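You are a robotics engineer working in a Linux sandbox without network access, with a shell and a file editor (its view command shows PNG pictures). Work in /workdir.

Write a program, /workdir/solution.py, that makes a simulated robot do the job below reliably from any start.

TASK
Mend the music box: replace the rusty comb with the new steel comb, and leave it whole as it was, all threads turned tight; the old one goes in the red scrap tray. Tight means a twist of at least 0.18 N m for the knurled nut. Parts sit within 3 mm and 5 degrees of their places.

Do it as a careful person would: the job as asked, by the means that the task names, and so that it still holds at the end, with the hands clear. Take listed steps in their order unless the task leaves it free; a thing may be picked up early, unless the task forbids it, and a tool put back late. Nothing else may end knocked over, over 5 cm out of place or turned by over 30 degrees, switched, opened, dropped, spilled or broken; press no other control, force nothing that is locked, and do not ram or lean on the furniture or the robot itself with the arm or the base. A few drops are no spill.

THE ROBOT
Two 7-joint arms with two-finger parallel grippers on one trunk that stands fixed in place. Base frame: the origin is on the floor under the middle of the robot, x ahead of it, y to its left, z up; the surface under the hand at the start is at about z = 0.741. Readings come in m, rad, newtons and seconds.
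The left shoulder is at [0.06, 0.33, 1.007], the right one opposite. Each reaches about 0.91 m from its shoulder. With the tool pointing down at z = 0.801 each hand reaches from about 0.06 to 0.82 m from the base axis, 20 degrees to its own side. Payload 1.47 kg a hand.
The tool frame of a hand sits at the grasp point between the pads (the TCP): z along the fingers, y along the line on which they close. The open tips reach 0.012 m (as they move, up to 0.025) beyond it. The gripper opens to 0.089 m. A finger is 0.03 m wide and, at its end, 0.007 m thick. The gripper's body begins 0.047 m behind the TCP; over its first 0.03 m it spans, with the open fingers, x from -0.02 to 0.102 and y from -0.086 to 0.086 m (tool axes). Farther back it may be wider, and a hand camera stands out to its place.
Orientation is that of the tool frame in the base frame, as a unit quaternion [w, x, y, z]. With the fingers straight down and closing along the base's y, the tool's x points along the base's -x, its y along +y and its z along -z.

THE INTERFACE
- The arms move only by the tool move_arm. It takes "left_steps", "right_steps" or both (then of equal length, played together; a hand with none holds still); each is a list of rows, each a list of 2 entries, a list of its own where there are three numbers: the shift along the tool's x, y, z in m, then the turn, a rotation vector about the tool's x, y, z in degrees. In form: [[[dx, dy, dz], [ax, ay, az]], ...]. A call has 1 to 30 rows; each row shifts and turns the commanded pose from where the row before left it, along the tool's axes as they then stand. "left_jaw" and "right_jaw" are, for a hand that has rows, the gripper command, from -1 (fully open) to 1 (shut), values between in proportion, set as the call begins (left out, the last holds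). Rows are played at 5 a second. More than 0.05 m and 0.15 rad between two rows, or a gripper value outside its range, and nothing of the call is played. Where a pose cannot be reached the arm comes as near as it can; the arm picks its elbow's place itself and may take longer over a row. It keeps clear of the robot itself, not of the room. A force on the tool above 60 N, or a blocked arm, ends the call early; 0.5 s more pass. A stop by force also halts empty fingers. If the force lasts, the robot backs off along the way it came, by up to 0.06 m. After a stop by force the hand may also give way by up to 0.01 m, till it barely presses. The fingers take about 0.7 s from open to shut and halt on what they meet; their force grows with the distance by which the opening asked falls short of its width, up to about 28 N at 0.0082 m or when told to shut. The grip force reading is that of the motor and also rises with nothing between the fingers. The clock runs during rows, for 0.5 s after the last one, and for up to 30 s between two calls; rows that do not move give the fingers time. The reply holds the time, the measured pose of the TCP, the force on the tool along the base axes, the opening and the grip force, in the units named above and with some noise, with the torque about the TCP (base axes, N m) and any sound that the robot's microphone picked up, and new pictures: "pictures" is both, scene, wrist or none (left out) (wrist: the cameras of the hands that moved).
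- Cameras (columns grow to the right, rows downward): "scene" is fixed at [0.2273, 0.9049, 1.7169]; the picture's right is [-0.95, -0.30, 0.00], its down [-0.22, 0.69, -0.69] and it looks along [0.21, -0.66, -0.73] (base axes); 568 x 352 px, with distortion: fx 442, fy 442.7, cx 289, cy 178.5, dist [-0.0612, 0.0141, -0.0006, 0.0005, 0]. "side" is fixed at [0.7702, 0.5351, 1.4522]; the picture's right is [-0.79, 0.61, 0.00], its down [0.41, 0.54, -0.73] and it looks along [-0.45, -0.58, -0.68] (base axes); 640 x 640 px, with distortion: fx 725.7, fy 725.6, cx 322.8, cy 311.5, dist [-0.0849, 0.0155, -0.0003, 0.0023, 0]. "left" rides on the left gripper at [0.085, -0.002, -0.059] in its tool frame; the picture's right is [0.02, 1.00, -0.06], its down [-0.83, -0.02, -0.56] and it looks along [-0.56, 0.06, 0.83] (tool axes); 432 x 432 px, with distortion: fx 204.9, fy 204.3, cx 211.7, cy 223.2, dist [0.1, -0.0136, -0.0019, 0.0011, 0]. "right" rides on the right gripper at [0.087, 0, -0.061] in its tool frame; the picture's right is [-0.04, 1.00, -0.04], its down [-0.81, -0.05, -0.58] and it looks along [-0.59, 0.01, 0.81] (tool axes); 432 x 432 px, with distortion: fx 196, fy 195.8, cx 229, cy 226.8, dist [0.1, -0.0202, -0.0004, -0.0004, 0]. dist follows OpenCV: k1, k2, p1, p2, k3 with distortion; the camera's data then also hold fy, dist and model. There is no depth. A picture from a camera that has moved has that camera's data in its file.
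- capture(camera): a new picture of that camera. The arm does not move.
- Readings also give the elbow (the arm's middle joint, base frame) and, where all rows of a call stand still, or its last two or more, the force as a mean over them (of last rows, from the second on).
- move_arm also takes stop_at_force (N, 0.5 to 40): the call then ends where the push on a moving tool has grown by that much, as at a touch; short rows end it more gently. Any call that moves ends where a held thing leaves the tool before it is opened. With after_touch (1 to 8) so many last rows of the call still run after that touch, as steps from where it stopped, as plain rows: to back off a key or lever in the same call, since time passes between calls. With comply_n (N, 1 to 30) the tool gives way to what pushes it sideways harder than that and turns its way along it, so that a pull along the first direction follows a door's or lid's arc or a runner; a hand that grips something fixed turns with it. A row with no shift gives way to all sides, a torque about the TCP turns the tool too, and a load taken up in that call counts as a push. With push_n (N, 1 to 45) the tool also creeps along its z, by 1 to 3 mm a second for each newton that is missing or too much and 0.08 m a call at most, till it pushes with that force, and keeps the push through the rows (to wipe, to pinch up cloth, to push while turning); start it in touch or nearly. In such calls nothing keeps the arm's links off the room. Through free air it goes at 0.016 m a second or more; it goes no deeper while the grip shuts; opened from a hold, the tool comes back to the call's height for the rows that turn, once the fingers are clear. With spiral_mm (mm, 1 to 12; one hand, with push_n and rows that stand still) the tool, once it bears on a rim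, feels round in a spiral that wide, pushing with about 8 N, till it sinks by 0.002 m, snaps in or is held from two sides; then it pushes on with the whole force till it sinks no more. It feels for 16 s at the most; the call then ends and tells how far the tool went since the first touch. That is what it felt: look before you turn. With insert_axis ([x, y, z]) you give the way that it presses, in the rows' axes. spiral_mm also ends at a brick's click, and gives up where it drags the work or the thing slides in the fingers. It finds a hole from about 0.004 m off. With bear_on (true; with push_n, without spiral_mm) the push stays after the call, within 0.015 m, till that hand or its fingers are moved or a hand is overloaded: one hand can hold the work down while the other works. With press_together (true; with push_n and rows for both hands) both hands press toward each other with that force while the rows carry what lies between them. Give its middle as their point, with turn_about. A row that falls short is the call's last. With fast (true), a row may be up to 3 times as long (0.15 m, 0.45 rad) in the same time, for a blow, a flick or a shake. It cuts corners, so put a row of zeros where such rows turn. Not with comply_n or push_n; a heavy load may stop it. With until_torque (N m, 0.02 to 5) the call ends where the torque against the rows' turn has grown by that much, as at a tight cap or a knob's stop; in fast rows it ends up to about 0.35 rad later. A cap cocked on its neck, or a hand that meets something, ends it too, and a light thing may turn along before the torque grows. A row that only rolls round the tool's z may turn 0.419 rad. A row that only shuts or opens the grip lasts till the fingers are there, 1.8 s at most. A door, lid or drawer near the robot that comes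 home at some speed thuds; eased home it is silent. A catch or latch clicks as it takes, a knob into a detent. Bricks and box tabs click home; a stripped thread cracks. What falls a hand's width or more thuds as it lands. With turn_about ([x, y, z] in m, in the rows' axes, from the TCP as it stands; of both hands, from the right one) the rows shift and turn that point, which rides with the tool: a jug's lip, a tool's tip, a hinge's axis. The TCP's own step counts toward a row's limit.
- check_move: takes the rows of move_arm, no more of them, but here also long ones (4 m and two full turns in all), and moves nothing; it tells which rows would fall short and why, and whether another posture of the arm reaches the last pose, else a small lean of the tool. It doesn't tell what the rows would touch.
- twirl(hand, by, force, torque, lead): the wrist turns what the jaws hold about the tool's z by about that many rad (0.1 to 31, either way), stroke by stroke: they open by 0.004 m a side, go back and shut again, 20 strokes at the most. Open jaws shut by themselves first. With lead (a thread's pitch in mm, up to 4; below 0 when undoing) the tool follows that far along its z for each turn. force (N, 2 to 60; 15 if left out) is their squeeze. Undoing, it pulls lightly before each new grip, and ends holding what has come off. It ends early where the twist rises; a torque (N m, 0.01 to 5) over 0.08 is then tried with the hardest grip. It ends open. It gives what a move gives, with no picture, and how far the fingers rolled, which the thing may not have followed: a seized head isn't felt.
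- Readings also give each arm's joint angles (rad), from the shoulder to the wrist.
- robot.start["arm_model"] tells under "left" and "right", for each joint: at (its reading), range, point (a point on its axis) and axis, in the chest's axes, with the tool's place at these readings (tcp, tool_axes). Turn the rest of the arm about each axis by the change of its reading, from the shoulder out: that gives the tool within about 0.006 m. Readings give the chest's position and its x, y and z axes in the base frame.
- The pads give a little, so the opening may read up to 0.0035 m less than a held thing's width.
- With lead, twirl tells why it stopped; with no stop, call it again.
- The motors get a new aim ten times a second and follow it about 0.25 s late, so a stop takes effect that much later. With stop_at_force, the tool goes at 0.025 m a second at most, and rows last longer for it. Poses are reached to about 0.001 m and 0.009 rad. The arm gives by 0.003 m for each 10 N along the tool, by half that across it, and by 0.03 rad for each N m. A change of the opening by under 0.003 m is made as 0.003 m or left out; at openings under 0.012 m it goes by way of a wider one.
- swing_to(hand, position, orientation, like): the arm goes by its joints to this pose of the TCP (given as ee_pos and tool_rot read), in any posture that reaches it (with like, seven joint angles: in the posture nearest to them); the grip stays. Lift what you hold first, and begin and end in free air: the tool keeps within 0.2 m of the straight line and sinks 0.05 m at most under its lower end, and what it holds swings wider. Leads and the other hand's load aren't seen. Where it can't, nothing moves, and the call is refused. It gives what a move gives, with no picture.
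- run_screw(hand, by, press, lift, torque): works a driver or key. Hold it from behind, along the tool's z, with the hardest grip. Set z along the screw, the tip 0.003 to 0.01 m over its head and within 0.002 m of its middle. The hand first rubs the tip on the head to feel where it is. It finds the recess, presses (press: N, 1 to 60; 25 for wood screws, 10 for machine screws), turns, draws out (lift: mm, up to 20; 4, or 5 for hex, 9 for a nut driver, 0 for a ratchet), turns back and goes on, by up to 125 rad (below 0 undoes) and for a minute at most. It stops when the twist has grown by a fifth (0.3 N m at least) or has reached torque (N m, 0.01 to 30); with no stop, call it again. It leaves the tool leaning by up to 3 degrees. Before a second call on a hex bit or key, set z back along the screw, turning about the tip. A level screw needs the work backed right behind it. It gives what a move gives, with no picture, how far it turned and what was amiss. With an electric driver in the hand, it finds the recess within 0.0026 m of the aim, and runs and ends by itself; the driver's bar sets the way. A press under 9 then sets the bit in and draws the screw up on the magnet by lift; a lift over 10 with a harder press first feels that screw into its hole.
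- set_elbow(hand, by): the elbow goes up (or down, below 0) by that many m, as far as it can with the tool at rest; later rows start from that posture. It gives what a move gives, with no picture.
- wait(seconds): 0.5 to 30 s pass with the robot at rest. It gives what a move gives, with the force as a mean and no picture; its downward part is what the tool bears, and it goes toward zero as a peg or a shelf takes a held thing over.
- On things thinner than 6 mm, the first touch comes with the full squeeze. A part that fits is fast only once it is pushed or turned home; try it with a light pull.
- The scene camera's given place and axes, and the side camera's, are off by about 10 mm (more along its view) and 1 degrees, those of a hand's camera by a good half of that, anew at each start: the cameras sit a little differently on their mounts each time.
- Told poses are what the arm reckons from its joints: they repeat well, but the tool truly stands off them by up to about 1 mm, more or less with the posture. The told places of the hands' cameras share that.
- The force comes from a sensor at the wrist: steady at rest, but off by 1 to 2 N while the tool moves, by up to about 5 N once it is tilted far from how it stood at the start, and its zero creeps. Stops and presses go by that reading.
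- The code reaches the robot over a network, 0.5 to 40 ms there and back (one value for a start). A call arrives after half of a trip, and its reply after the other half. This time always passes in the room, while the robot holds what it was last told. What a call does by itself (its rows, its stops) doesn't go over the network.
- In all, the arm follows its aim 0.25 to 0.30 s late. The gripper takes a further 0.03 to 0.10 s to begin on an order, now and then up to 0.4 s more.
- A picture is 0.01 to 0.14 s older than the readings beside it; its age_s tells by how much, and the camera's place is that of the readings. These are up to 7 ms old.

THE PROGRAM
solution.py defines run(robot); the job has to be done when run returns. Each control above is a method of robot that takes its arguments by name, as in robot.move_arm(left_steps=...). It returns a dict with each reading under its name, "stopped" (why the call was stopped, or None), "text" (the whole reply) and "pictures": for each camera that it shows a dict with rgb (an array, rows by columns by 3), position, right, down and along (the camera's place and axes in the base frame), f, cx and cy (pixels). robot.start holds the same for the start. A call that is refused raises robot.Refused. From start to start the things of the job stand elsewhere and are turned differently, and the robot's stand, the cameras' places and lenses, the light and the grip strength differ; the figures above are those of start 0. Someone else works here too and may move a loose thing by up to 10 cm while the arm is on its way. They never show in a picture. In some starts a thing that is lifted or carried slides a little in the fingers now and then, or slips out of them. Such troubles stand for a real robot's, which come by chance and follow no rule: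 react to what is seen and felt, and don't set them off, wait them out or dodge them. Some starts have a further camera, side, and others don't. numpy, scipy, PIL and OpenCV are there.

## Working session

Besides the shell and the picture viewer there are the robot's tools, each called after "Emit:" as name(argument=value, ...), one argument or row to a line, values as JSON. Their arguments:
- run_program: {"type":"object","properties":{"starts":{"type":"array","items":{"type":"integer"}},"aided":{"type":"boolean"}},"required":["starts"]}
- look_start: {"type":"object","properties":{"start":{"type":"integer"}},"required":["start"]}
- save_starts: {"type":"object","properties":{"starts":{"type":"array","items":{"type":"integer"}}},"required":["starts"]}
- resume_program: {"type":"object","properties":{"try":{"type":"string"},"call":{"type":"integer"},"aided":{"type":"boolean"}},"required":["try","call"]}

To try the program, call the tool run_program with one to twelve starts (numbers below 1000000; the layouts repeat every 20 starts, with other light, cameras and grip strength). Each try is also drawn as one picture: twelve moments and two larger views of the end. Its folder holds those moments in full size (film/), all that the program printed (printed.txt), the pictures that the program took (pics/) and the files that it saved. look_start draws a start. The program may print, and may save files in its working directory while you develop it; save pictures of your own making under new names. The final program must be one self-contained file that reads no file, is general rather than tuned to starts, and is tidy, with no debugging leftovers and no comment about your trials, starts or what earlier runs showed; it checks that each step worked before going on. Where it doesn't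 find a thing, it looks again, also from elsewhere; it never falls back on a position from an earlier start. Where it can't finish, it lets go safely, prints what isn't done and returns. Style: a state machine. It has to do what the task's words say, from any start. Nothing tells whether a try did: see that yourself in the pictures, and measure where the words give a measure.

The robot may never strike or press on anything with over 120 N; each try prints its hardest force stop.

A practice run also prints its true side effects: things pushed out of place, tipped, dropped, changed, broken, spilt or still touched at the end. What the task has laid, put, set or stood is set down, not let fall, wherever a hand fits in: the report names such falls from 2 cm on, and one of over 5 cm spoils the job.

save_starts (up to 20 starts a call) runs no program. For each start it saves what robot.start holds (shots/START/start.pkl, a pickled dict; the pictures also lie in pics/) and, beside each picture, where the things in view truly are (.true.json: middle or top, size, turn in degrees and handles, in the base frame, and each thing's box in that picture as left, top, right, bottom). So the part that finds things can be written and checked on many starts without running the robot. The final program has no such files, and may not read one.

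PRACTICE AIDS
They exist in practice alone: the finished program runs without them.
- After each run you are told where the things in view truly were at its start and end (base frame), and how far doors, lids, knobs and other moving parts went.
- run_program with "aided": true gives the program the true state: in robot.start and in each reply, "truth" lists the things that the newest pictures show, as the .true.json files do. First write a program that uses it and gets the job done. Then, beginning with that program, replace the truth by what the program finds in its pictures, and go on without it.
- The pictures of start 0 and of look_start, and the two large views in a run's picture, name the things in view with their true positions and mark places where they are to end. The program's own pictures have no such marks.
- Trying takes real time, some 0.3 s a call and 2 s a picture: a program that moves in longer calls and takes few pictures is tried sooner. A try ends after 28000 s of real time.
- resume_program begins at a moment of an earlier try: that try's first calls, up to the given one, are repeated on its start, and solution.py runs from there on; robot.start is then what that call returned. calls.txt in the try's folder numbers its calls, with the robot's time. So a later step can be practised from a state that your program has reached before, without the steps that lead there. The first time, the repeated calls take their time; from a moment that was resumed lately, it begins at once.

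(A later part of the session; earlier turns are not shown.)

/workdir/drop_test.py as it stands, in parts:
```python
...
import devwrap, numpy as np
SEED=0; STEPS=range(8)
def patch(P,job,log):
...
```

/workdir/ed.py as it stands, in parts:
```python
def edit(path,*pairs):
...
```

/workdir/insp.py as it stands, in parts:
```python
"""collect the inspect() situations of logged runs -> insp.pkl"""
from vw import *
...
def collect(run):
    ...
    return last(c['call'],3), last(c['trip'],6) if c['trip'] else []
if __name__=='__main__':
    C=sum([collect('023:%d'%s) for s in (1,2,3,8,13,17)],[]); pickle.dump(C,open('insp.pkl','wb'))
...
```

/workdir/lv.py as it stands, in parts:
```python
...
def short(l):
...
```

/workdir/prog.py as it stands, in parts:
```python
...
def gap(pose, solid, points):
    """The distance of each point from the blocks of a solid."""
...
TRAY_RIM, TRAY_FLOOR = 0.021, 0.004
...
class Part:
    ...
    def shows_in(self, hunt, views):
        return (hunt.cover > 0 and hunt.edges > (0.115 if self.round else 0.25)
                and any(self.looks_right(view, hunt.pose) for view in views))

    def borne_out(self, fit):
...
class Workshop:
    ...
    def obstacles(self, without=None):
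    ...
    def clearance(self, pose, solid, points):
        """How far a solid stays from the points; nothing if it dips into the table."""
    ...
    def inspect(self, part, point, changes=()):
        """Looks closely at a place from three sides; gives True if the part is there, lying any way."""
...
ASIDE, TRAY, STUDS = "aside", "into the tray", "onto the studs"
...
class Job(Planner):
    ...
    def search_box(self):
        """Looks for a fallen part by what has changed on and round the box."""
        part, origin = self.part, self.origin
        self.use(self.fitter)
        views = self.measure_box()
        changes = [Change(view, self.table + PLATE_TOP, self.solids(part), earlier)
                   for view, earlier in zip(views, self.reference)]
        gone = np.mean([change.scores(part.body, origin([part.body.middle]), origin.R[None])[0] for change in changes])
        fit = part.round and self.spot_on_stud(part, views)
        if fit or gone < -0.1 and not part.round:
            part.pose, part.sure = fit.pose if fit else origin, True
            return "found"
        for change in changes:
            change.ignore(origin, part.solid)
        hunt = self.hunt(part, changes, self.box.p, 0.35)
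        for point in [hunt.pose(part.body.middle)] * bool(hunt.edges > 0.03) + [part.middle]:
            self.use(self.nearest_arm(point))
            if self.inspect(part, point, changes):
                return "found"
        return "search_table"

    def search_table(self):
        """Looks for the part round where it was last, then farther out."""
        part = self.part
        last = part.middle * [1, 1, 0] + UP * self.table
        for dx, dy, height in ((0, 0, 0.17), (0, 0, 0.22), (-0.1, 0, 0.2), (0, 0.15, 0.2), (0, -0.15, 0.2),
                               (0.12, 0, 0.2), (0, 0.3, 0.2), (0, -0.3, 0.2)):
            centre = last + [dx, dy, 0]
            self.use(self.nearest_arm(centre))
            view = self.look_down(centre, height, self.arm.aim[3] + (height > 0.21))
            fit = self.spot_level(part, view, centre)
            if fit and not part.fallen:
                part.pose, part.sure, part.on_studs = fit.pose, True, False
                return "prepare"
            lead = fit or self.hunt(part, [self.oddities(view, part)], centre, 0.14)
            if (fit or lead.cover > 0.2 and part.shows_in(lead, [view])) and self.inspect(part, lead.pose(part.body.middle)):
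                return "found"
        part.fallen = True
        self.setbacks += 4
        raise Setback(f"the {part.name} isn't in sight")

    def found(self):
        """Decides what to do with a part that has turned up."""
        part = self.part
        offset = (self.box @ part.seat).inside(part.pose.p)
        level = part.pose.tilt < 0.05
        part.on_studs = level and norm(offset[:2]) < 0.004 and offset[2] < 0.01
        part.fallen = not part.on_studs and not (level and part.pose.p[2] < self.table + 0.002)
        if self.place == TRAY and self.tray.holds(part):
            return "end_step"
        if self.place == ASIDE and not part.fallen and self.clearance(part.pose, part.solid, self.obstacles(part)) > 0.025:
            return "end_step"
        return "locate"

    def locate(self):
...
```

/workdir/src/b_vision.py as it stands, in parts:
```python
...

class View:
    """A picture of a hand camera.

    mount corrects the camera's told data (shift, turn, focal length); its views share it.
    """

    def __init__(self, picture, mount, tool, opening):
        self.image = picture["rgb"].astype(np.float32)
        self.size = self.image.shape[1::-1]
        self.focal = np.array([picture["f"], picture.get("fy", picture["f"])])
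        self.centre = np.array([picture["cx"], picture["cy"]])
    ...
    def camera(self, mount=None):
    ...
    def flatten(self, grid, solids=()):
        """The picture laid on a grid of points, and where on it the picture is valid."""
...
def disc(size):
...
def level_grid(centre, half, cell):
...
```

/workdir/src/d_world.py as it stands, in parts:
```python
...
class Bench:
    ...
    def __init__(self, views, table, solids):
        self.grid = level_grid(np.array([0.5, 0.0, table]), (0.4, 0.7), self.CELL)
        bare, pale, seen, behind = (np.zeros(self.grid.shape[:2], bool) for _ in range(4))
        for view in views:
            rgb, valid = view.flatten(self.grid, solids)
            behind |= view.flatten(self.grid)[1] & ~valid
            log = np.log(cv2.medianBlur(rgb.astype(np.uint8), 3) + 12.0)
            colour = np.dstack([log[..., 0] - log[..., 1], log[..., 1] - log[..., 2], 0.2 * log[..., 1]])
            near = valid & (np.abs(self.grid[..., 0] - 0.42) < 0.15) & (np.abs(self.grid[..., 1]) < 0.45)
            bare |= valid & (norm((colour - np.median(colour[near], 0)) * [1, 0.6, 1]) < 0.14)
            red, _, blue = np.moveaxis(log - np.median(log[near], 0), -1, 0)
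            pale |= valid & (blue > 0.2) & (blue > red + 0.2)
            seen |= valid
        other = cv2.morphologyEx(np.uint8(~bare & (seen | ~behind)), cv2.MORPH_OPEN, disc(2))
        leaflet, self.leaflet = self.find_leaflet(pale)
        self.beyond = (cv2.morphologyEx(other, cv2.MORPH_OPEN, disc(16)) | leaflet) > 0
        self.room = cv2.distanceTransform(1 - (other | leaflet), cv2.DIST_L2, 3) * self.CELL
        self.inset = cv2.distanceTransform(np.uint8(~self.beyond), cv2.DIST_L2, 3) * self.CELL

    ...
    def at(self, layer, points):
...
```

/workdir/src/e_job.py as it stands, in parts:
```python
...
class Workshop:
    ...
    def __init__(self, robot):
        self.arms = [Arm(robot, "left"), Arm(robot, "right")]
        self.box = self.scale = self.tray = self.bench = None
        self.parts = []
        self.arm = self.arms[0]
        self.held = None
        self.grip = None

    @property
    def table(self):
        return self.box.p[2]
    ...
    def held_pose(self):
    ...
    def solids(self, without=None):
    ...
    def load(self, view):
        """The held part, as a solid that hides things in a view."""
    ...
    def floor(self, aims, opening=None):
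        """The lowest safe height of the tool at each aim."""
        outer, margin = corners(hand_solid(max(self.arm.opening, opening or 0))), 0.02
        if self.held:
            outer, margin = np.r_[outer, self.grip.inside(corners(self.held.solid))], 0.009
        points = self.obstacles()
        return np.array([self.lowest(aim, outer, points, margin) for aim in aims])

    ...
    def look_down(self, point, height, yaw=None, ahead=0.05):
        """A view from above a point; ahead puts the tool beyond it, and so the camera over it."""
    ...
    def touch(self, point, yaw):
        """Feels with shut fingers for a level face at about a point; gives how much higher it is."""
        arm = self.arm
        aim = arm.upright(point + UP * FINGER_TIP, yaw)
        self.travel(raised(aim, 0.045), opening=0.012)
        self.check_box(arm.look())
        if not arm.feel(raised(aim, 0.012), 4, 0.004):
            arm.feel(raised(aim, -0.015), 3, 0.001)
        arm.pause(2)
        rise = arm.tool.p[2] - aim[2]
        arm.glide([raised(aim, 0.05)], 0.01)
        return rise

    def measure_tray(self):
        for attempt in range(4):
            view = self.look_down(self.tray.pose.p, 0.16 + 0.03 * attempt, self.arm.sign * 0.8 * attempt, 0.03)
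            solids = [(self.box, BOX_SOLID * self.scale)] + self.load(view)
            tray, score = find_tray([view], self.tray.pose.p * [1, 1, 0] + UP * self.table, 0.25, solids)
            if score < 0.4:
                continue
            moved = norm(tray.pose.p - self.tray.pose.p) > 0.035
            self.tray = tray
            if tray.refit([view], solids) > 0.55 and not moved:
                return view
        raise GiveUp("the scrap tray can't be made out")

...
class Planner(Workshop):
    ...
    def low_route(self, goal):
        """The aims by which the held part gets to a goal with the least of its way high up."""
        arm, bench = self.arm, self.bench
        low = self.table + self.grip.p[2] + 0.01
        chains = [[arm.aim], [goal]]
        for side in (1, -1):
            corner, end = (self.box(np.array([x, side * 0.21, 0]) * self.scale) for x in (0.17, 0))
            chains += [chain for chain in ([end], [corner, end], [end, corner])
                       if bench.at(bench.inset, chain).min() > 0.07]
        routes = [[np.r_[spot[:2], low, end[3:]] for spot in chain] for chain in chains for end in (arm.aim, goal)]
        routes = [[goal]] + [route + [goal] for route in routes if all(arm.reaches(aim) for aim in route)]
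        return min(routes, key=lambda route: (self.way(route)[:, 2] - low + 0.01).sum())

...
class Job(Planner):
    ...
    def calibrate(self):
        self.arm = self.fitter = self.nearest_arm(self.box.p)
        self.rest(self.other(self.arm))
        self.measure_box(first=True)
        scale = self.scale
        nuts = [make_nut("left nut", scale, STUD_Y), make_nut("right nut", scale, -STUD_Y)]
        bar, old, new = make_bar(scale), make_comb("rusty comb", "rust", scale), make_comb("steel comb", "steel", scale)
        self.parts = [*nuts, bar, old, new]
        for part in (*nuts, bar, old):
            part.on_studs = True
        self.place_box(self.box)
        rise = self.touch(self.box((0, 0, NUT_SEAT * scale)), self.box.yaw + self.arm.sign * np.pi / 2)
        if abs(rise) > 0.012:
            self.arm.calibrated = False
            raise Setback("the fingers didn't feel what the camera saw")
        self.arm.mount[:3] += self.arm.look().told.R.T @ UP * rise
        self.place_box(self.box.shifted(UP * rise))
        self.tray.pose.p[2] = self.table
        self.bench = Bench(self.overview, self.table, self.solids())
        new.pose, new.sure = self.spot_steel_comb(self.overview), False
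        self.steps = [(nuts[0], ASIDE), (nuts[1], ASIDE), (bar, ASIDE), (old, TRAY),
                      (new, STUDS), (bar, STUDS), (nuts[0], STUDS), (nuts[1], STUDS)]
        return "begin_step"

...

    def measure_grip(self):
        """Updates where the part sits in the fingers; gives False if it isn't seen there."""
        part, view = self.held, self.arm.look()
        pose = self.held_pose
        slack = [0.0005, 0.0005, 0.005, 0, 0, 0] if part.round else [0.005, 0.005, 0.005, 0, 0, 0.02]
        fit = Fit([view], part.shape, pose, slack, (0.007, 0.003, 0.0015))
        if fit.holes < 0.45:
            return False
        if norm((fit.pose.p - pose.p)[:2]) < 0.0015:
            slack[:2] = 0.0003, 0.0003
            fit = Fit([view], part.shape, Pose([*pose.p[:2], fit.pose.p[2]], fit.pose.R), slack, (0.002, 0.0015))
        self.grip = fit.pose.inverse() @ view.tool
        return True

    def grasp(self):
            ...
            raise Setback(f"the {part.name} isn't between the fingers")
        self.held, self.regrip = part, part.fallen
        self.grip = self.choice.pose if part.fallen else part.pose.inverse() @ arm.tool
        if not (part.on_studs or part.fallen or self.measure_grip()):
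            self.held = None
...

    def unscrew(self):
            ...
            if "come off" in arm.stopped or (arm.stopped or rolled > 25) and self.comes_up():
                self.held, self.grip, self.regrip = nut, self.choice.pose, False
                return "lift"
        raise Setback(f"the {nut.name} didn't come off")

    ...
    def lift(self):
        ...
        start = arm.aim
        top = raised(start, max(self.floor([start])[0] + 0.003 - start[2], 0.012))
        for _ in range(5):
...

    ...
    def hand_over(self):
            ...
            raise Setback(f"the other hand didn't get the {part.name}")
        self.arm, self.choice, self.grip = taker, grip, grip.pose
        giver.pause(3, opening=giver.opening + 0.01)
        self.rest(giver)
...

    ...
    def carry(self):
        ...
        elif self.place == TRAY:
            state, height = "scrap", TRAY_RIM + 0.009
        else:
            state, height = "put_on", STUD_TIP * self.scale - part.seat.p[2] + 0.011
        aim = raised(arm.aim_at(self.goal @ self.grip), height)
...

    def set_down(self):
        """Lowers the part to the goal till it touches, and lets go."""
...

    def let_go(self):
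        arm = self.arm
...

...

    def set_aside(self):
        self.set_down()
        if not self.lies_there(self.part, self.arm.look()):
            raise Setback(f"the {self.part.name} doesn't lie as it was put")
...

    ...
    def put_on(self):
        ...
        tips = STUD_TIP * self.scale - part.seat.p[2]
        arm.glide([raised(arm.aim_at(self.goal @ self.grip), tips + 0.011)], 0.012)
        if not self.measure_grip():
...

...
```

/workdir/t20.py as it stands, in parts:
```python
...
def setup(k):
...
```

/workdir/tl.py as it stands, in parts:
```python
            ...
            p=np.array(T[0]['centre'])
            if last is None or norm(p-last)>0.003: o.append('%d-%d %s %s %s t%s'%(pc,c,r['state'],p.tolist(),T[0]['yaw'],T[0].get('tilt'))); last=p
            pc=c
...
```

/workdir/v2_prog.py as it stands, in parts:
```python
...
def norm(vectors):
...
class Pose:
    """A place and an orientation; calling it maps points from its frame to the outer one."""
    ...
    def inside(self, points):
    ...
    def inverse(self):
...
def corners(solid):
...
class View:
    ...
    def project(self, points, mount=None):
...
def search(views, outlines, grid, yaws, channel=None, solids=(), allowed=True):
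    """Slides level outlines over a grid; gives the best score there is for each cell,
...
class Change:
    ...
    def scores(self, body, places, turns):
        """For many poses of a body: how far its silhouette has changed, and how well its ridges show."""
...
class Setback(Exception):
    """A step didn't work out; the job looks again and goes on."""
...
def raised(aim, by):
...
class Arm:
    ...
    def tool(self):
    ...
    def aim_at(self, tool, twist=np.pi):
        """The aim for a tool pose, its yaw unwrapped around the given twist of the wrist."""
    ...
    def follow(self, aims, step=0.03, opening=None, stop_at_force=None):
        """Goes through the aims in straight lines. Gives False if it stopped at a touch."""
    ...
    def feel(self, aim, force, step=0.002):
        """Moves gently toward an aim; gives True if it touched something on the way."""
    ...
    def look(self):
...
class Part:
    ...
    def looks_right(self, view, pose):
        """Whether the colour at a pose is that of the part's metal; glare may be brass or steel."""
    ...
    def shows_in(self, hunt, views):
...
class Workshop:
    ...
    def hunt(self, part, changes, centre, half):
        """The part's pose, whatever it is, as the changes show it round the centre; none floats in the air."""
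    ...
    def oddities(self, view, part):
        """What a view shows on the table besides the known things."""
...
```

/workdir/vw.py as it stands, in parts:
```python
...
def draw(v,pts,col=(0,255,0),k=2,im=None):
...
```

```bash
cd /workdir && python3 lv.py 025:109 378 407 | cut -c1-200; python3 - <<'E'
import glob,re,numpy as np
# spread of the opening between grasp and release
for d in sorted(glob.glob('/workdir/runs/025_*')+glob.glob('/workdir/runs/016_*')):
    st=None; w0=None; out=[]; last=None
    for l in open(d+'/log.txt'):
        m=re.match(r'STATE (\w+)',l)
        if m:
            st=m[1]
            if st=='lift': w0=last; out.append(0)
        m=re.search(r'#(\d+).* w (\S+) j',l)
        if m:
            last=float(m[2])
            if '_jaw' in l or 'left the tool' in l or st in('recover','hand_over'): w0=None
            if w0 and abs(last-w0)>abs(out[-1]): out[-1]=round(last-w0,4)
    print(d[-12:],[round(x*1e3,1) for x in out])
E
```

```text
 #378 1255.2 l n6 {jaw: .0645} p [.5343 .2731 .8102] F [.0 -.3 .2] w .0411 j [.1 .3 0. -1.3] 
 #379 1256.0 l n1 pic p [.5343 .2733 .8103] F [.01 -.34 .22] w .0411 j [.1 .3 0. -1.3] 
 fit [377 379] n28 h1 [.5344 .2743 .7347] yaw 21.9 tilt .0 d [-.4 .8 -1.2] e .64 h 1.00
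STATE grasp call 379 t 1256.0 [([.526 -.007 .823] -119.0 0) ([.535 .274 .744] -23.0 0)] grip [.2 .2 28.8]
 #380 1256.9 l n1 p [.5348 .2743 .8093] F [.0 -.3 .3] w .0411 j [.1 .3 0. -1.3] 
 #381 1259.8 l n12 {saf: 5} p [.5338 .2747 .7631] F [.1 -.4 .3] w .0411 j [.1 .4 0. -1.3] 
 #382 1261.4 l n4 {jaw: 1.0} p [.5338 .2747 .763] F [-.08 -.37 .4] w .0278 j [.1 .4 0. -1.3] 
 #383 1262.2 l n1 pic p [.5338 .2747 .763] F [-.05 -.39 .34] w .0278 j [.1 .4 0. -1.3] 
 fit [383] n28 h1 [.534 .2744 .7345] yaw 21.9 tilt .0 d [-.3 0. -.3] e .53 h 1.00
 fit [383] n28 h1 [.534 .2743 .7345] yaw 21.9 tilt .0 d [-.3 -0. 0.] e .51 h 1.00
STATE lift call 383 t 1262.2 [([.526 -.007 .823] -119.0 0) ([.534 .274 .744] -23.0 0)] grip [-.1 .4 28.5]
 #384 1263.9 l n5 {saf: 12} p [.534 .2745 .7753] F [.0 -.4 -.2] w .0278 j [.1 .3 0. -1.3] 
STATE carry call 384 t 1263.9 [([.526 -.007 .823] -119.0 0) ([.534 .274 .756] -23.0 0)] grip [-.1 .4 28.5]
 #385 1264.7 l n1 pic p [.534 .2746 .7751] F [-.05 -.44 -.23] w .0278 j [.1 .3 0. -1.3] 
 fit [385] n28 h1 [.5344 .2743 .7468] yaw 21.9 tilt .0 d [.2 .1 .2] e .52 h 1.00
 fit [385] n28 h1 [.5344 .2743 .7468] yaw 21.9 tilt .0 d [.1 .1 0.] e .48 h 1.00
 #386 1271.8 l n30 p [.524 .0223 .8681] F [.0 -.3 -.5] w .0266 j [.5 .4 .1 -1.] 
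 #387 1274.3 l n10 p [.5199 -.0732 .8665] F [.0 -.3 .0] w .0266 j [.6 .6 .2 -.9] 
STATE put_on call 387 t 1274.3 [([.526 -.007 .823] -119.0 0) ([.522 -.055 .84] -10.0 71)] grip [-.2 .4 28.3]
 #388 1275.1 l n1 pic p [.5201 -.0731 .8663] F [.06 -.39 -.1] w .0266 j [.6 .6 .2 -.9] 
 fit [388] n170 h0 [.5234 -.0431 .736] yaw -5.6 tilt .0 d [.5 .1 0.] e .88 h .00
 #389 1275.9 l n1 p [.5193 -.0788 .8673] F [.0 -.4 -.1] w .0266 j [.6 .6 .2 -.9] 
 #390 1276.7 l n1 pic p [.5193 -.0786 .8672] F [-.03 -.4 -.23] w .0266 j [.6 .6 .2 -.9] 
 fit [390] n28 h1 [.5202 -.0791 .8364] yaw 9.7 tilt .2 d [.7 -.1 -2.5] e .43 h 1.00
 fit [390] n28 h1 [.5201 -.079 .8364] yaw 9.7 tilt .2 d [.6 -0. -0.] e .42 h 1.00
 #391 1277.6 l n1 p [.5185 -.0785 .8624] F [.1 -.3 -.2] w .0266 j [.6 .6 .2 -.9] 
 #392 1278.3 l n1 p [.5182 -.0793 .8639] F [.1 -.5 -.2] w .0266 j [.6 .6 .2 -.9] 
 #393 1279.1 l n1 p [.5188 -.078 .8619] F [.1 -.5 -.1] w .0266 j [.6 .6 .2 -.9] 
 #394 1280.3 l n3 p [.5187 -.0782 .8623] F [-.03 -.43 -.15] w .0266 j [.6 .6 .2 -.9] 
 #395 1283.2 l n15 {saf: 6} p [.5195 -.0786 .8538] F [-.1 -.4 .7] w .0266 j [.6 .6 .2 -.9] TOUCH11
 #396 1284.3 l n3 p [.5185 -.0784 .8538] F [-.01 -.48 .54] w .0266 j [.6 .6 .2 -.9] 
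 #397 1285.1 l n1 p [.5185 -.0784 .8538] F [.01 -.52 .36] w .0266 j [.6 .6 .2 -.9] 
STATE tighten call 397 t 1285.1 [([.526 -.007 .823] -119.0 0) ([.52 -.06 .828] -10.0 72)] grip [-.8 .6 30.8]
 #398 1286.5 l n3 {jaw: .1544} p [.5185 -.0784 .8538] F [.0 -.51 .27] w .0381 j [.6 .6 .2 -.9] 
 #399 1287.3 l n1 p [.5197 -.0783 .8526] F [.2 -.3 .3] w .0381 j [.6 .6 .2 -.9] 
 #400 1289.7 twirl l n0 {by: 14 force: 20 lead: 1.1 torque: .24} p [.5198 -.0784 .8523] F [-.35 -.23 .94] w .0 j [.6 .6 .2 -.9] the jaws are shut and hold nothing [rolled: .0 strokes: 0]
 #401 1291.5 l n6 p [.5193 -.0793 .8924] F [.1 -.4 .3] w .0 j [.6 .6 .2 -.9] 
STATE check_seat call 401 t 1291.5 [([.526 -.007 .823] -119.0 0) ([.52 -.041 .823] -18.0 0)] grip [-.8 .6 30.8]
 #402 1292.5 l n2 {jaw: .7303} p [.5192 -.0792 .9016] F [.0 -.5 .4] w .0118 j [.6 .6 .2 -.9] 
 #403 1293.2 l n1 pic p [.5193 -.0792 .9017] F [.02 -.54 .27] w .0118 j [.6 .6 .2 -.9] 
 fit [403] n170 h0 [.5231 -.0429 .736] yaw -5.6 tilt .0 d [.2 .4 0.] e .77 h .00
 #404 1295.6 l n9 {saf: 4} p [.5198 -.0793 .8679] F [-.1 -.6 .4] w .0118 j [.6 .6 .2 -.9] 
 #405 1301.8 l n28 {saf: 3} p [.5198 -.0795 .8401] F [-.2 -.5 .4] w .0118 j [.6 .6 .2 -.9] 
 #406 1302.8 l n2 p [.5199 -.0795 .8404] F [-.08 -.54 .45] w .0118 j [.6 .6 .2 -.9] 
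 #407 1304.8 l n7 p [.5195 -.0794 .9058] F [.1 -.4 .4] w .0118 j [.6 .6 .2 -.9] 
NOTE rise -15.9
SAY check_seat: the right nut isnt fast on its seat
STATE recover call 407 t 1304.8 [([.526 -.007 .823] -119.0 0) ([.52 -.041 .823] -18.0 0)] grip [-.8 .6 30.8]
/016_start10 [0.0, 0.0, 0.0, 0.0, 0.0, 0.0, 0.0, 0.0]
/016_start15 [0.0, 0.0, 0.0, 0.0, 0.0, 0.0, 0.0, 0.0]
/016_start16 [0.0, 0.0, 0.0, 0.0, 0.0, 0.0, 0.0, 0.0]
/016_start17 [0.0]
/016_start22 [0.0, 0.0, 0.0, -0.5, 0.0, 0.0, 0.0, 0.0, 0.0]
/016_start23 [0.0, 0.0, 0.0, 0.0, -0.5, 0.0, 0.0, 0.0, 0.0]
s/016_start4 [0.0, 0.0, 0.0, 0.0, -0.4, 0.0, 0.0, 0.0, 0.0, 0.0]
s/016_start5 [0.0, -0.3, -0.4, 0.0, -0.4, -0.4, 0.0, 0.0]
025_start100 [-0.4, 0.0, 0.0, 0.0, 0.0, 0.0, 0.0, 0.0]
025_start101 [0.0, 0.0, 0.0, 0.0, 0.0, 0.0, 0.0, 0.0]
025_start102 [0.0, 0.0, 0.0, 0.0, -0.4, -0.4, 0.0, 0.0]
025_start103 [0.0, -0.4, 0.0, 0.0, 0.0, 0.0, 0.0, 0.0, 0.0, 0.0, 0.0]
025_start106 [0.0, 0.0, 0.0, 0.0, 0.0, 0.0, 0.0, 0.0]
025_start107 [0.0, 0.0, 0.0, 0.0, 0.0, 0.0, 0.0, 0.0]
025_start109 [0.0, 0.0, 0.0, 0.0, 0.0, 0.0, 0.0, -1.2, 0.0, 0.0]
025_start111 [0.0, 0.0, -0.3, -0.3, 0.0, 0.0, 0.0, 0.0]
025_start112 [0.0, 0.0, 0.0, 0.0, 0.0, 0.0, 0.0, 0.0]
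025_start114 [0.0, 0.0, 0.0, 0.0, 0.0, 0.0, -0.4, 0.0]
025_start118 [0.0, 0.0, 0.0, 0.0, 0.0, 0.0, 0.0, 0.0]
025_start119 [0.0, -0.3, 0.0, 0.0, 0.0, 0.0, 0.0, 0.0]
```

```bash
cd /workdir && python3 - <<'E'
from ed import edit
edit('b_vision.py',
('''class View:
    """A picture of a hand camera.
''','''def tint(rgb):
    """Colours as points that light and shade move but little."""
    red, green, blue = np.moveaxis(np.log(cv2.medianBlur(np.uint8(rgb), 3) + 12.0), -1, 0)
    return np.dstack([red - green, 0.6 * (green - blue), 0.2 * green])


class View:
    """A picture of a hand camera.
'''))
edit('d_world.py',
('''            log = np.log(cv2.medianBlur(rgb.astype(np.uint8), 3) + 12.0)
            colour = np.dstack([log[..., 0] - log[..., 1], log[..., 1] - log[..., 2], 0.2 * log[..., 1]])
''','''            log, colour = np.log(cv2.medianBlur(np.uint8(rgb), 3) + 12.0), tint(rgb)
'''),
('(norm((colour - np.median(colour[near], 0)) * [1, 0.6, 1]) < 0.14)','(norm(colour - np.median(colour[near], 0)) < 0.14)'))
edit('e_job.py',
('''        self.held = None
        self.grip = None

    @property
    def table''','''        self.held = self.grip = self.span = None

    @property
    def table'''),
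('self.grip.inside(corners(self.held.solid))], 0.009','self.grip.inside(corners(self.held.solid))], 0.012'),
('arm.feel(raised(aim, -0.015), 3, 0.001)','arm.feel(raised(aim, -0.025), 3, 0.001)'),
('if abs(rise) > 0.012:','if abs(rise) > 0.022:'),
('''            view = self.look_down(self.tray.pose.p, 0.16 + 0.03 * attempt, self.arm.sign * 0.8 * attempt, 0.03)
''','''            height = (0.08 if self.held else 0.16) + 0.03 * attempt
            view = self.look_down(self.tray.pose.p, height, self.arm.sign * 0.8 * attempt, 0.03)
'''),
('''    def measure_tray(self):
        for attempt in range(4):''','''    def measure_tray(self):
        for attempt in range(6):'''),
('low = self.table + self.grip.p[2] + 0.01\n','low = self.table + self.grip.p[2] + 0.015\n'),
('''    def measure_grip(self):
        """Updates where the part sits in the fingers; gives False if it isn't seen there."""
''','''    def take(self, part, grip):
        self.held, self.grip, self.span = part, grip, self.arm.opening

    def measure_grip(self):
        """Updates where the part sits in the fingers; gives False if it isn't seen there, or has tilted."""
'''),
('''        if fit.holes < 0.45:
            return False
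        if norm((fit.pose.p''','''        if fit.holes < 0.45 or abs(self.arm.opening - self.span) > 0.0007:
            return False
        if norm((fit.pose.p'''),
('''        self.held, self.regrip = part, part.fallen
        self.grip = self.choice.pose if part.fallen else part.pose.inverse() @ arm.tool
''','''        self.take(part, self.choice.pose if part.fallen else part.pose.inverse() @ arm.tool)
        self.regrip = part.fallen
'''),
('''                self.held, self.grip, self.regrip = nut, self.choice.pose, False
''','''                self.take(nut, self.choice.pose)
                self.regrip = False
'''),
('+ 0.003 - start[2], 0.012))','+ 0.003 - start[2], 0.015))'),
('''        self.arm, self.choice, self.grip = taker, grip, grip.pose
''','''        self.arm, self.choice = taker, grip
        self.take(part, grip.pose)
'''),
('state, height = "scrap", TRAY_RIM + 0.009','state, height = "scrap", TRAY_RIM + 0.012'),
('STUD_TIP * self.scale - part.seat.p[2] + 0.011','STUD_TIP * self.scale - part.seat.p[2] + 0.013'),
('self.grip), tips + 0.011)','self.grip), tips + 0.013)'),
(('''    def set_down(self):''','''    def let_go'''),'''    def shun_goal(self, reason):
        self.bench.room[norm((self.bench.grid - self.goal.p)[..., :2]) < 0.05] = 0
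        raise Setback(reason)

    def set_down(self):
        """Lowers the part to the goal till it touches, and lets go."""
        part, arm = self.held, self.arm
        level = self.measure_grip()
        above, aim = arm.aim, arm.aim_at(self.goal @ self.grip)
        touched = arm.feel(raised(aim, -0.008), 3, 0.0015)
        if not touched or arm.tool.p[2] > aim[2] + 0.01 and level and self.setbacks < 4:
            arm.follow([above], step=0.005)
            self.shun_goal(f"the {part.name} found no level place")
        part.pose = Pose([*self.held_pose.p[:2], self.goal.p[2]], self.goal.R)
        self.let_go()

'''),
('''    def set_aside(self):
        self.set_down()
''','''    def goal_is_bare(self, view):
        grid = level_grid(self.goal.p, 0.15, 0.002)
        rgb, valid = view.flatten(grid, self.solids() + self.load(view))
        valid &= ~self.bench.at(self.bench.beyond, grid)
        colour = tint(rgb)
        odd = valid & (norm(colour - np.median(colour[valid | ~valid.any()], 0)) > 0.14)
        odd = cv2.morphologyEx(np.uint8(odd), cv2.MORPH_OPEN, disc(2))
        return odd[gap(self.goal, self.held.solid, grid) < 0.025].sum() < 30

    def set_aside(self):
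        if self.setbacks < 4 and not self.goal_is_bare(self.arm.look()):
            self.shun_goal(f"something lies where the {self.part.name} was to go")
        self.set_down()
'''))
E
python3 build.py; python3 lv.py 025:103 250 260 | cut -c1-200; grep -n "hunt" runs/023_*/log.txt | grep -i -E "\-?[34][0-9][0-9] " | head -20 | cut -c1-160
```

```text
 #250 946.5 r n21 p [.4453 -.3146 .9058] F [-.2 .3 -4.1] w .0192 j [.2 -.2 -.2 -2.8] 
 #251 947.2 r n1 pic p [.4454 -.3147 .9055] F [-.15 .24 -4.01] w .0192 j [.2 -.2 -.2 -2.8] 
 fit [251] n134 h0 [.414 -.3551 .7452] yaw .9 tilt .0 d [-0. 0. 0.] e .86 h .00
 #252 949.7 r n9 p [.4345 -.3758 .9352] F [.0 .3 -3.8] w .0192 j [.1 -.3 -.2 -2.4] 
 #253 950.5 r n1 pic p [.4347 -.376 .935] F [-.04 .3 -3.9] w .0192 j [.1 -.3 -.2 -2.4] 
 fit [253] n134 h0 [.4142 -.3554 .7452] yaw .9 tilt .0 d [-0. -0. 0.] e .88 h .00
SAY scrap: the tray has been moved
STATE recover call 253 t 950.5 [([.447 -.364 .912] -46.0 1)] grip [.1 -.8 30.7]
 #254 951.8 l n3 {jaw: -1.0} p [.2994 .4194 1.045] F [-.02 -.18 .56] w .0888 j [0. -.8 -.3 -2.4] 
 #255 952.8 r n2 p [.4347 -.376 .9349] F [-.05 .29 -3.92] w .0192 j [.1 -.3 -.2 -2.4] 
STATE carry call 255 t 952.8 [([.447 -.364 .912] -46.0 1)] grip [.1 -.8 30.7]
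 #256 953.5 r n1 pic p [.4347 -.376 .935] F [-.05 .3 -3.91] w .0192 j [.1 -.3 -.2 -2.4] 
 fit [256] n89 h2 [.4346 -.3759 .9043] yaw 44.5 tilt .2 d [.4 -.4 -0.] e .76 h 1.00
 fit [256] n89 h2 [.4345 -.3758 .9045] yaw 44.5 tilt .2 d [.3 -.2 .2] e .76 h 1.00
 #257 956.4 r n23 p [.4319 -.3738 .8069] F [.1 .1 .3] w .0 j [.1 -0. -.2 -2.4] stopped in row 12 (right hand): the held thing left the tool; the commanded pose is now the measured one 
SAY carry: stopped in row 12 (right hand): the held thing left the tool; the commanded pose is now the measured one
STATE recover call 257 t 956.4 [([.424 -.375 .756] -85.0 1)] grip [0. -.4 30.5]
 #258 957.6 l n3 {jaw: -1.0} p [.2994 .4195 1.045] F [.04 -.31 .39] w .0888 j [0. -.8 -.3 -2.4] 
 #259 958.5 r n2 p [.4323 -.3742 .807] F [-.14 .2 -.04] w .0 j [.1 -0. -.2 -2.4] 
 #260 961.1 r n10 p [.4317 -.3741 .9052] F [.0 .1 -.5] w .0 j [.1 -.2 -.2 -2.3] 
runs/023_start1/log.txt:999:NOTE hunt6 [-339 -158   88] t90 c0.02 e0.02 off 421 t0
runs/023_start1/log.txt:1009:NOTE hunt12 [ -5 172  65] t180 c0.40 e-0.05 off 418 t0
runs/023_start1/log.txt:1014:NOTE hunt1 [ 17 225  24] t145 c1.33 e0.04 off 464 t0
runs/023_start1/log.txt:1018:NOTE hunt1 [-35 175  14] t131 c1.24 e0.06 off 424 t0
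runs/023_start1/log.txt:1028:NOTE hunt6 [ -8 182  21] t180 c1.20 e-0.05 off 425 t0
runs/023_start1/log.txt:1036:NOTE hunt1 [-71 113  89] t107 c1.15 e0.09 off 384 t0
runs/023_start1/log.txt:1105:NOTE hunt6 [ -19 -381   10] t90 c0.12 e0.04 off 169 t0
runs/023_start1/log.txt:1156:NOTE hunt1 [-15 162  35] t117 c1.25 e0.06 off 408 t0
runs/023_start1/log.txt:1171:NOTE hunt1 [212 119  48] t111 c1.04 e0.10 off 385 t0
runs/023_start1/log.txt:1177:NOTE hunt1 [ 363 -346   14] t134 c1.16 e0.10 off 315 t0
runs/023_start1/log.txt:1187:NOTE hunt6 [ 374 -346    6] t180 c1.16 e-0.01 off 326 t0
runs/023_start1/log.txt:1227:NOTE hunt6 [ -16 -391   12] t90 c0.12 e0.04 off 176 t0
runs/023_start1/log.txt:1240:NOTE hunt12 [ 375 -349    7] t180 c0.55 e-0.01 off 328 t0
runs/023_start1/log.txt:1245:NOTE hunt1 [ 373 -345   22] t148 c1.27 e0.10 off 325 t0
runs/023_start1/log.txt:1250:NOTE hunt1 [ 376 -345   17] t154 c1.26 e0.10 off 327 t0
runs/023_start1/log.txt:1260:NOTE hunt6 [ 374 -344    6] t180 c1.13 e0.00 off 325 t0
runs/023_start1/log.txt:1300:NOTE hunt6 [ -19 -376   11] t90 c0.16 e0.04 off 164 t0
runs/023_start1/log.txt:1313:NOTE hunt12 [ 375 -345    6] t180 c0.55 e-0.00 off 326 t0
runs/023_start1/log.txt:1318:NOTE hunt1 [ 375 -347   14] t146 c1.29 e0.07 off 327 t0
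runs/023_start1/log.txt:1328:NOTE hunt6 [ 379 -361    7] t180 c1.13 e-0.00 off 335 t0
```

```bash
cd /workdir && python3 - <<'E'
from insp import *
C=pickle.load(open('insp.pkl','rb'))
print(len(C))
if not any(c['run'].startswith('025') for c in C):
    C+=sum([collect('025:%d'%s) for s in (102,103,109,111)],[]); pickle.dump(C,open('insp.pkl','wb'))
print('; '.join('%d %s %s'%(k,c['run'][4:],re.sub(r'\[.*\]','',c['old']).replace('0.','.')) for k,c in enumerate(C)))
E
cat > t26.py <<'E'
from t20 import *
def one(k):
    j,part,close,changes,centre=setup(k); odd=[j.oddities(v,part) for v in close]
    h=j.hunt(part,[*odd,*odd,*changes],centre,.07); mid=h.pose(part.body.middle)
    c,e=np.mean([o.scores(part.body,mid[None],h.pose.R[None]) for o in odd],0)[:,0]
    s='%d %s%s t%.0f c%.2f e%.2f | c%.2f e%.2f %s'%(k,part.name.split()[1][0],'' if changes else '*',np.degrees(h.pose.tilt),h.cover,h.edges,c,e,'OK' if part.shows_in(h,close) else 'no' if any(part.looks_right(v,h.pose) for v in close) else 'col')
    v=close[1]; r=part.body.ridges; pts=h.pose(r[:,0]+part.body.middle); vis=(((r[:,2:]@h.pose.R.T)*(v.camera().p-pts)[:,None]).sum(-1)>0).any(1)
    im=cv2.getRectSubPix(draw(v,pts[vis]),(230,230),tuple(map(float,np.clip(v.project(mid)*2,0,860)))); cv2.putText(im,str(k),(2,14),0,.5,(255,255,255),1); return s.replace('0.','.'),im
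if __name__=='__main__':
    from multiprocessing import Pool
    with Pool(2) as p: R=p.map(one,list(map(int,sys.argv[1:])) or range(len(C)),1)
    pickle.dump(R,open('t26.pkl','wb')); print('; '.join(s for s,_ in R))
E
timeout 560 python3 t26.py
```

```text
66
0 1  t0 c.58 e.14 off 1 t0; 1 1  t180 c.70 e.18 off 1 t180; 2 1  t180 c.39 e.44 off 1 t0; 3 1  t20 c.60 e.34 off 1 t20; 4 1  t0 c.98 e.58 off 1 t0; 5 1  t159 c.55 e.33 off 1 t159; 6 1  t180 c.40 e-.05 off 418 t0; 7 1  t180 c1.20 e-.05 off 425 t0; 8 1  t154 c1.26 e.00 off 156 t0; 9 1  t180 c.49 e-.02 off 74 t0; 10 1  t180 c1.31 e-.05 off 62 t0; 11 1  t180 c1.28 e-.03 off 172 t0; 12 1  t180 c1.16 e-.01 off 326 t0; 13 1  t180 c.55 e-.01 off 328 t0; 14 1  t180 c1.13 e.00 off 325 t0; 15 1  t180 c.55 e-.00 off 326 t0; 16 1  t180 c1.13 e-.00 off 335 t0; 17 1  t180 c.56 e-.00 off 324 t0; 18 1  t180 c1.15 e-.01 off 330 t0; 19 1  t180 c.54 e-.00 off 326 t0; 20 1  t180 c1.15 e-.00 off 334 t0; 21 1  t180 c.56 e-.00 off 326 t0; 22 1  t180 c1.20 e-.05 off 232 t0; 23 2  t180 c.59 e.24 off 98 t1; 24 2  t180 c.77 e.26 off 0 t180; 25 2  t180 c.66 e.25 off 1 t180; 26 2  t180 c.96 e.44 off 174 t0; 27 2  t157 c.02 e.31 off 53 t0; 28 2  t23 c.22 e.37 off 57 t0; 29 2  t22 c.21 e.37 off 57 t0; 30 2  t22 c.22 e.38 off 57 t0; 31 2  t22 c.23 e.38 off 60 t0; 32 2  t22 c.23 e.37 off 60 t0; 33 2  t22 c.22 e.38 off 61 t0; 34 2  t22 c.22 e.37 off 61 t0; 35 2  t22 c.36 e.36 off 82 t0; 36 2  t16 c.89 e.44 off 233 t0; 37 2  t180 c.92 e.43 off 2 t180; 38 2  t180 c.27 e.03 off 300 t0; 39 2  t104 c.12 e.08 off 296 t0; 40 2  t180 c1.28 e-.06 off 144 t0; 41 2  t180 c.30 e.03 off 300 t0; 42 2  t90 c.08 e.03 off 158 t90; 43 3  t180 c.33 e.17 off 1 t180; 44 3  t180 c.34 e.16 off 2 t180; 45 3  t180 c.17 e.17 off 1 t180; 46 3  t0 c.21 e.11 off 1 t0; 47 3  t180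 c.64 e.19 off 150 t1; 48 3  t0 c.97 e.45 off 2 t0; 49 3  t22 c-.02 e.33 off 34 t23; 50 3  t21 c.02 e.33 off 33 t23; 51 3  t24 c.27 e.35 off 3 t22; 52 3  t21 c.46 e.41 off 2 t20; 53 3  t165 c1.15 e.47 off 2 t164; 54 8  t46 c.60 e.18 off 1 t49; 55 8  t0 c.01 e.11 off 2 t0; 56 8  t0 c.00 e.11 off 2 t0; 57 8  t133 c.62 e.02 off 195 t0; 58 13  t180 c.70 e.17 off 1 t180; 59 13  t180 c.70 e.17 off 0 t180; 60 13  t180 c.20 e.13 off 1 t180; 61 13  t180 c.19 e.14 off 1 t180; 62 13  t180 c.20 e.13 off 1 t180; 63 13  t180 c.19 e.15 off 1 t180; 64 13  t180 c1.12 e.52 off 1 t0; 65 17  t90 c-.10 e.06 off 77 t0; 66 102  t104 c-.02 e.16 off 292 t0; 67 102  t0 c.03 e.26 off 2 t0; 68 103  t0 c.39 e.30 off 1 t0; 69 103  t77 c-.04 e.19 off 417 t0; 70 103  t0 c.04 e.28 off 2 t0; 71 103  t180 c.57 e.17 off 1 t180; 72 109  t0 c.08 e.18 off 1 t0
```

```bash
cd /workdir && OMP_NUM_THREADS=1 OPENBLAS_NUM_THREADS=1 python3 t26.py
```

```text
0 n t0 c.49 e.18 | c.62 e.21 OK; 1 n t180 c.44 e.22 | c.32 e.22 OK; 2 b t0 c.40 e.44 | c.17 e.46 OK; 3 c t20 c.51 e.34 | c.61 e.44 OK; 4 c t0 c1.01 e.58 | c1.01 e.56 OK; 5 b t22 c.52 e.33 | c.71 e.44 OK; 6 n t97 c-.22 e.11 | c.00 e.15 no; 7 n* t90 c.00 e.00 | c-.05 e.09 no; 8 n* t132 c.00 e.00 | c.00 e.18 no; 9 n t109 c.00 e.00 | c.00 e.11 no; 10 n* t90 c.00 e.00 | c.00 e.10 col; 11 n* t36 c.00 e.00 | c.00 e.22 no; 12 n* t90 c.00 e.00 | c.32 e.04 col; 13 n t90 c.00 e.00 | c.35 e.04 col; 14 n* t90 c.00 e.00 | c.33 e.04 col; 15 n t90 c.00 e.00 | c.29 e.04 col; 16 n* t90 c.00 e.00 | c.36 e.04 col; 17 n t90 c.00 e.00 | c.33 e.04 col; 18 n* t90 c.00 e.00 | c.28 e.04 col; 19 n t90 c.00 e.00 | c.26 e.04 col; 20 n* t90 c.00 e.00 | c.41 e.04 col; 21 n t90 c.00 e.00 | c.31 e.04 col; 22 n* t75 c.08 e.08 | c.08 e.08 col; 23 n t180 c.40 e.20 | c.11 e.20 OK; 24 n t180 c.57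 e.21 | c.36 e.23 OK; 25 n t180 c.45 e.21 | c.45 e.23 OK; 26 b t0 c.90 e.44 | c1.06 e.51 OK; 27 c t23 c.21 e.37 | c.00 e.41 OK; 28 c t24 c.21 e.37 | c.00 e.39 OK; 29 c t22 c.21 e.37 | c.00 e.41 OK; 30 c t22 c.21 e.38 | c.00 e.41 OK; 31 c t22 c.23 e.38 | c.00 e.41 OK; 32 c t23 c.22 e.37 | c.00 e.40 OK; 33 c t22 c.22 e.38 | c.00 e.43 OK; 34 c t22 c.22 e.37 | c.00 e.40 OK; 35 c t24 c.32 e.36 | c.02 e.38 OK; 36 c t16 c.86 e.44 | c1.05 e.53 OK; 37 b t0 c.93 e.43 | c1.06 e.49 OK; 38 n t180 c.25 e.02 | c.00 e.02 no; 39 n t96 c.11 e.08 | c.00 e.12 no; 40 n* t90 c.00 e.00 | c.17 e.13 no; 41 n t180 c.27 e.02 | c.00 e.02 no; 42 n t90 c.00 e.00 | c.00 e.07 col; 43 n t180 c.21 e.20 | c.00 e.20 OK; 44 n t180 c.33 e.19 | c.00 e.18 OK; 45 n t180 c.18 e.20 | c.00 e.22 OK; 46 n t0 c.20 e.14 | c.00 e.13 OK; 47 n t180 c.48 e.23 | c.40 e.23 OK; 48 b t0 c.95 e.45 | c1.18 e.52 OK; 49 c t142 c.02 e.18 | c-.01 e.19 no; 50 c t24 c.23 e.38 | c.02 e.41 OK; 51 c t161 c-.01 e.31 | c-.03 e.31 no; 52 c t20 c.42 e.41 | c.16 e.46 OK; 53 c t165 c1.11 e.47 | c1.20 e.50 OK; 54 n t56 c.48 e.20 | c.36 e.22 OK; 55 n t0 c.10 e.15 | c.00 e.16 OK; 56 n t0 c.10 e.15 | c.00 e.15 OK; 57 n* t90 c.00 e.00 | c-.00 e.07 no; 58 n t180 c.57 e.19 | c.61 e.23 OK; 59 n t180 c.56 e.20 | c.63 e.26 OK; 60 n t180 c.28 e.16 | c.00 e.17 OK; 61 n t180 c.27 e.16 | c.00 e.17 OK; 62 n t180 c.17 e.16 | c.00 e.15 OK; 63 n t180 c.15 e.18 | c.00 e.17 OK; 64 b t0 c1.08 e.53 | c1.13 e.57 OK; 65 n t0 c.00 e.00 | c.00 e.10 no; 66 c t104 c-.02 e.16 | c.00 e.20 no; 67 c t0 c.03 e.26 | c.00 e.48 OK; 68 c t0 c.39 e.30 | c.51 e.45 OK; 69 c t90 c-.00 e.15 | c.00 e.17 no; 70 c t0 c.04 e.28 | c.00 e.49 OK; 71 n t180 c.56 e.18 | c.56 e.24 OK; 72 n t0 c.08 e.18 | c.00 e.20 OK
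```

```bash
cd /workdir && python3 - <<'E'
from ed import edit
edit('d_world.py',
('''        return (hunt.cover > 0 and hunt.edges > (0.115 if self.round else 0.25)
                and any(self.looks_right(view, hunt.pose) for view in views))
''','''        needed = 0.4 if hunt.cover <= 0 else 0.115 if self.round else 0.25
        return hunt.edges > needed and any(self.looks_right(view, hunt.pose) for view in views)
'''))
edit('e_job.py',
('''            if self.inspect(part, point, changes):
''','''            if self.inspect(part, point, changes if norm(point - self.box.p) < 0.27 else ()):
'''),
('''            if (fit or lead.cover > 0.2 and part.shows_in(lead, [view])) and self.inspect(part, lead.pose(part.body.middle)):
''','''            likely = fit or lead.cover > 0.2 and part.shows_in(lead, [view])
            if likely and self.inspect(part, lead.pose(part.body.middle)):
'''),
('''        if self.place == ASIDE and not part.fallen and self.clearance(part.pose, part.solid, self.obstacles(part)) > 0.025:
            return "end_step"
        return "locate"
''','''        free = not part.fallen and self.clearance(part.pose, part.solid, self.obstacles(part)) > 0.025
        return "end_step" if self.place == ASIDE and free else "locate"
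'''))
E
python3 build.py; awk 'length>120' prog.py
sed -i 's/^SEED=0; STEPS=range(8)/SEED=1; STEPS=range(8)/' drop_test.py; cp drop_test.py solution.py; df -h /workdir | tail -1; du -sh runs
```

```text
/dev/vda        252G   13G   69G  16% /
11G	runs
```

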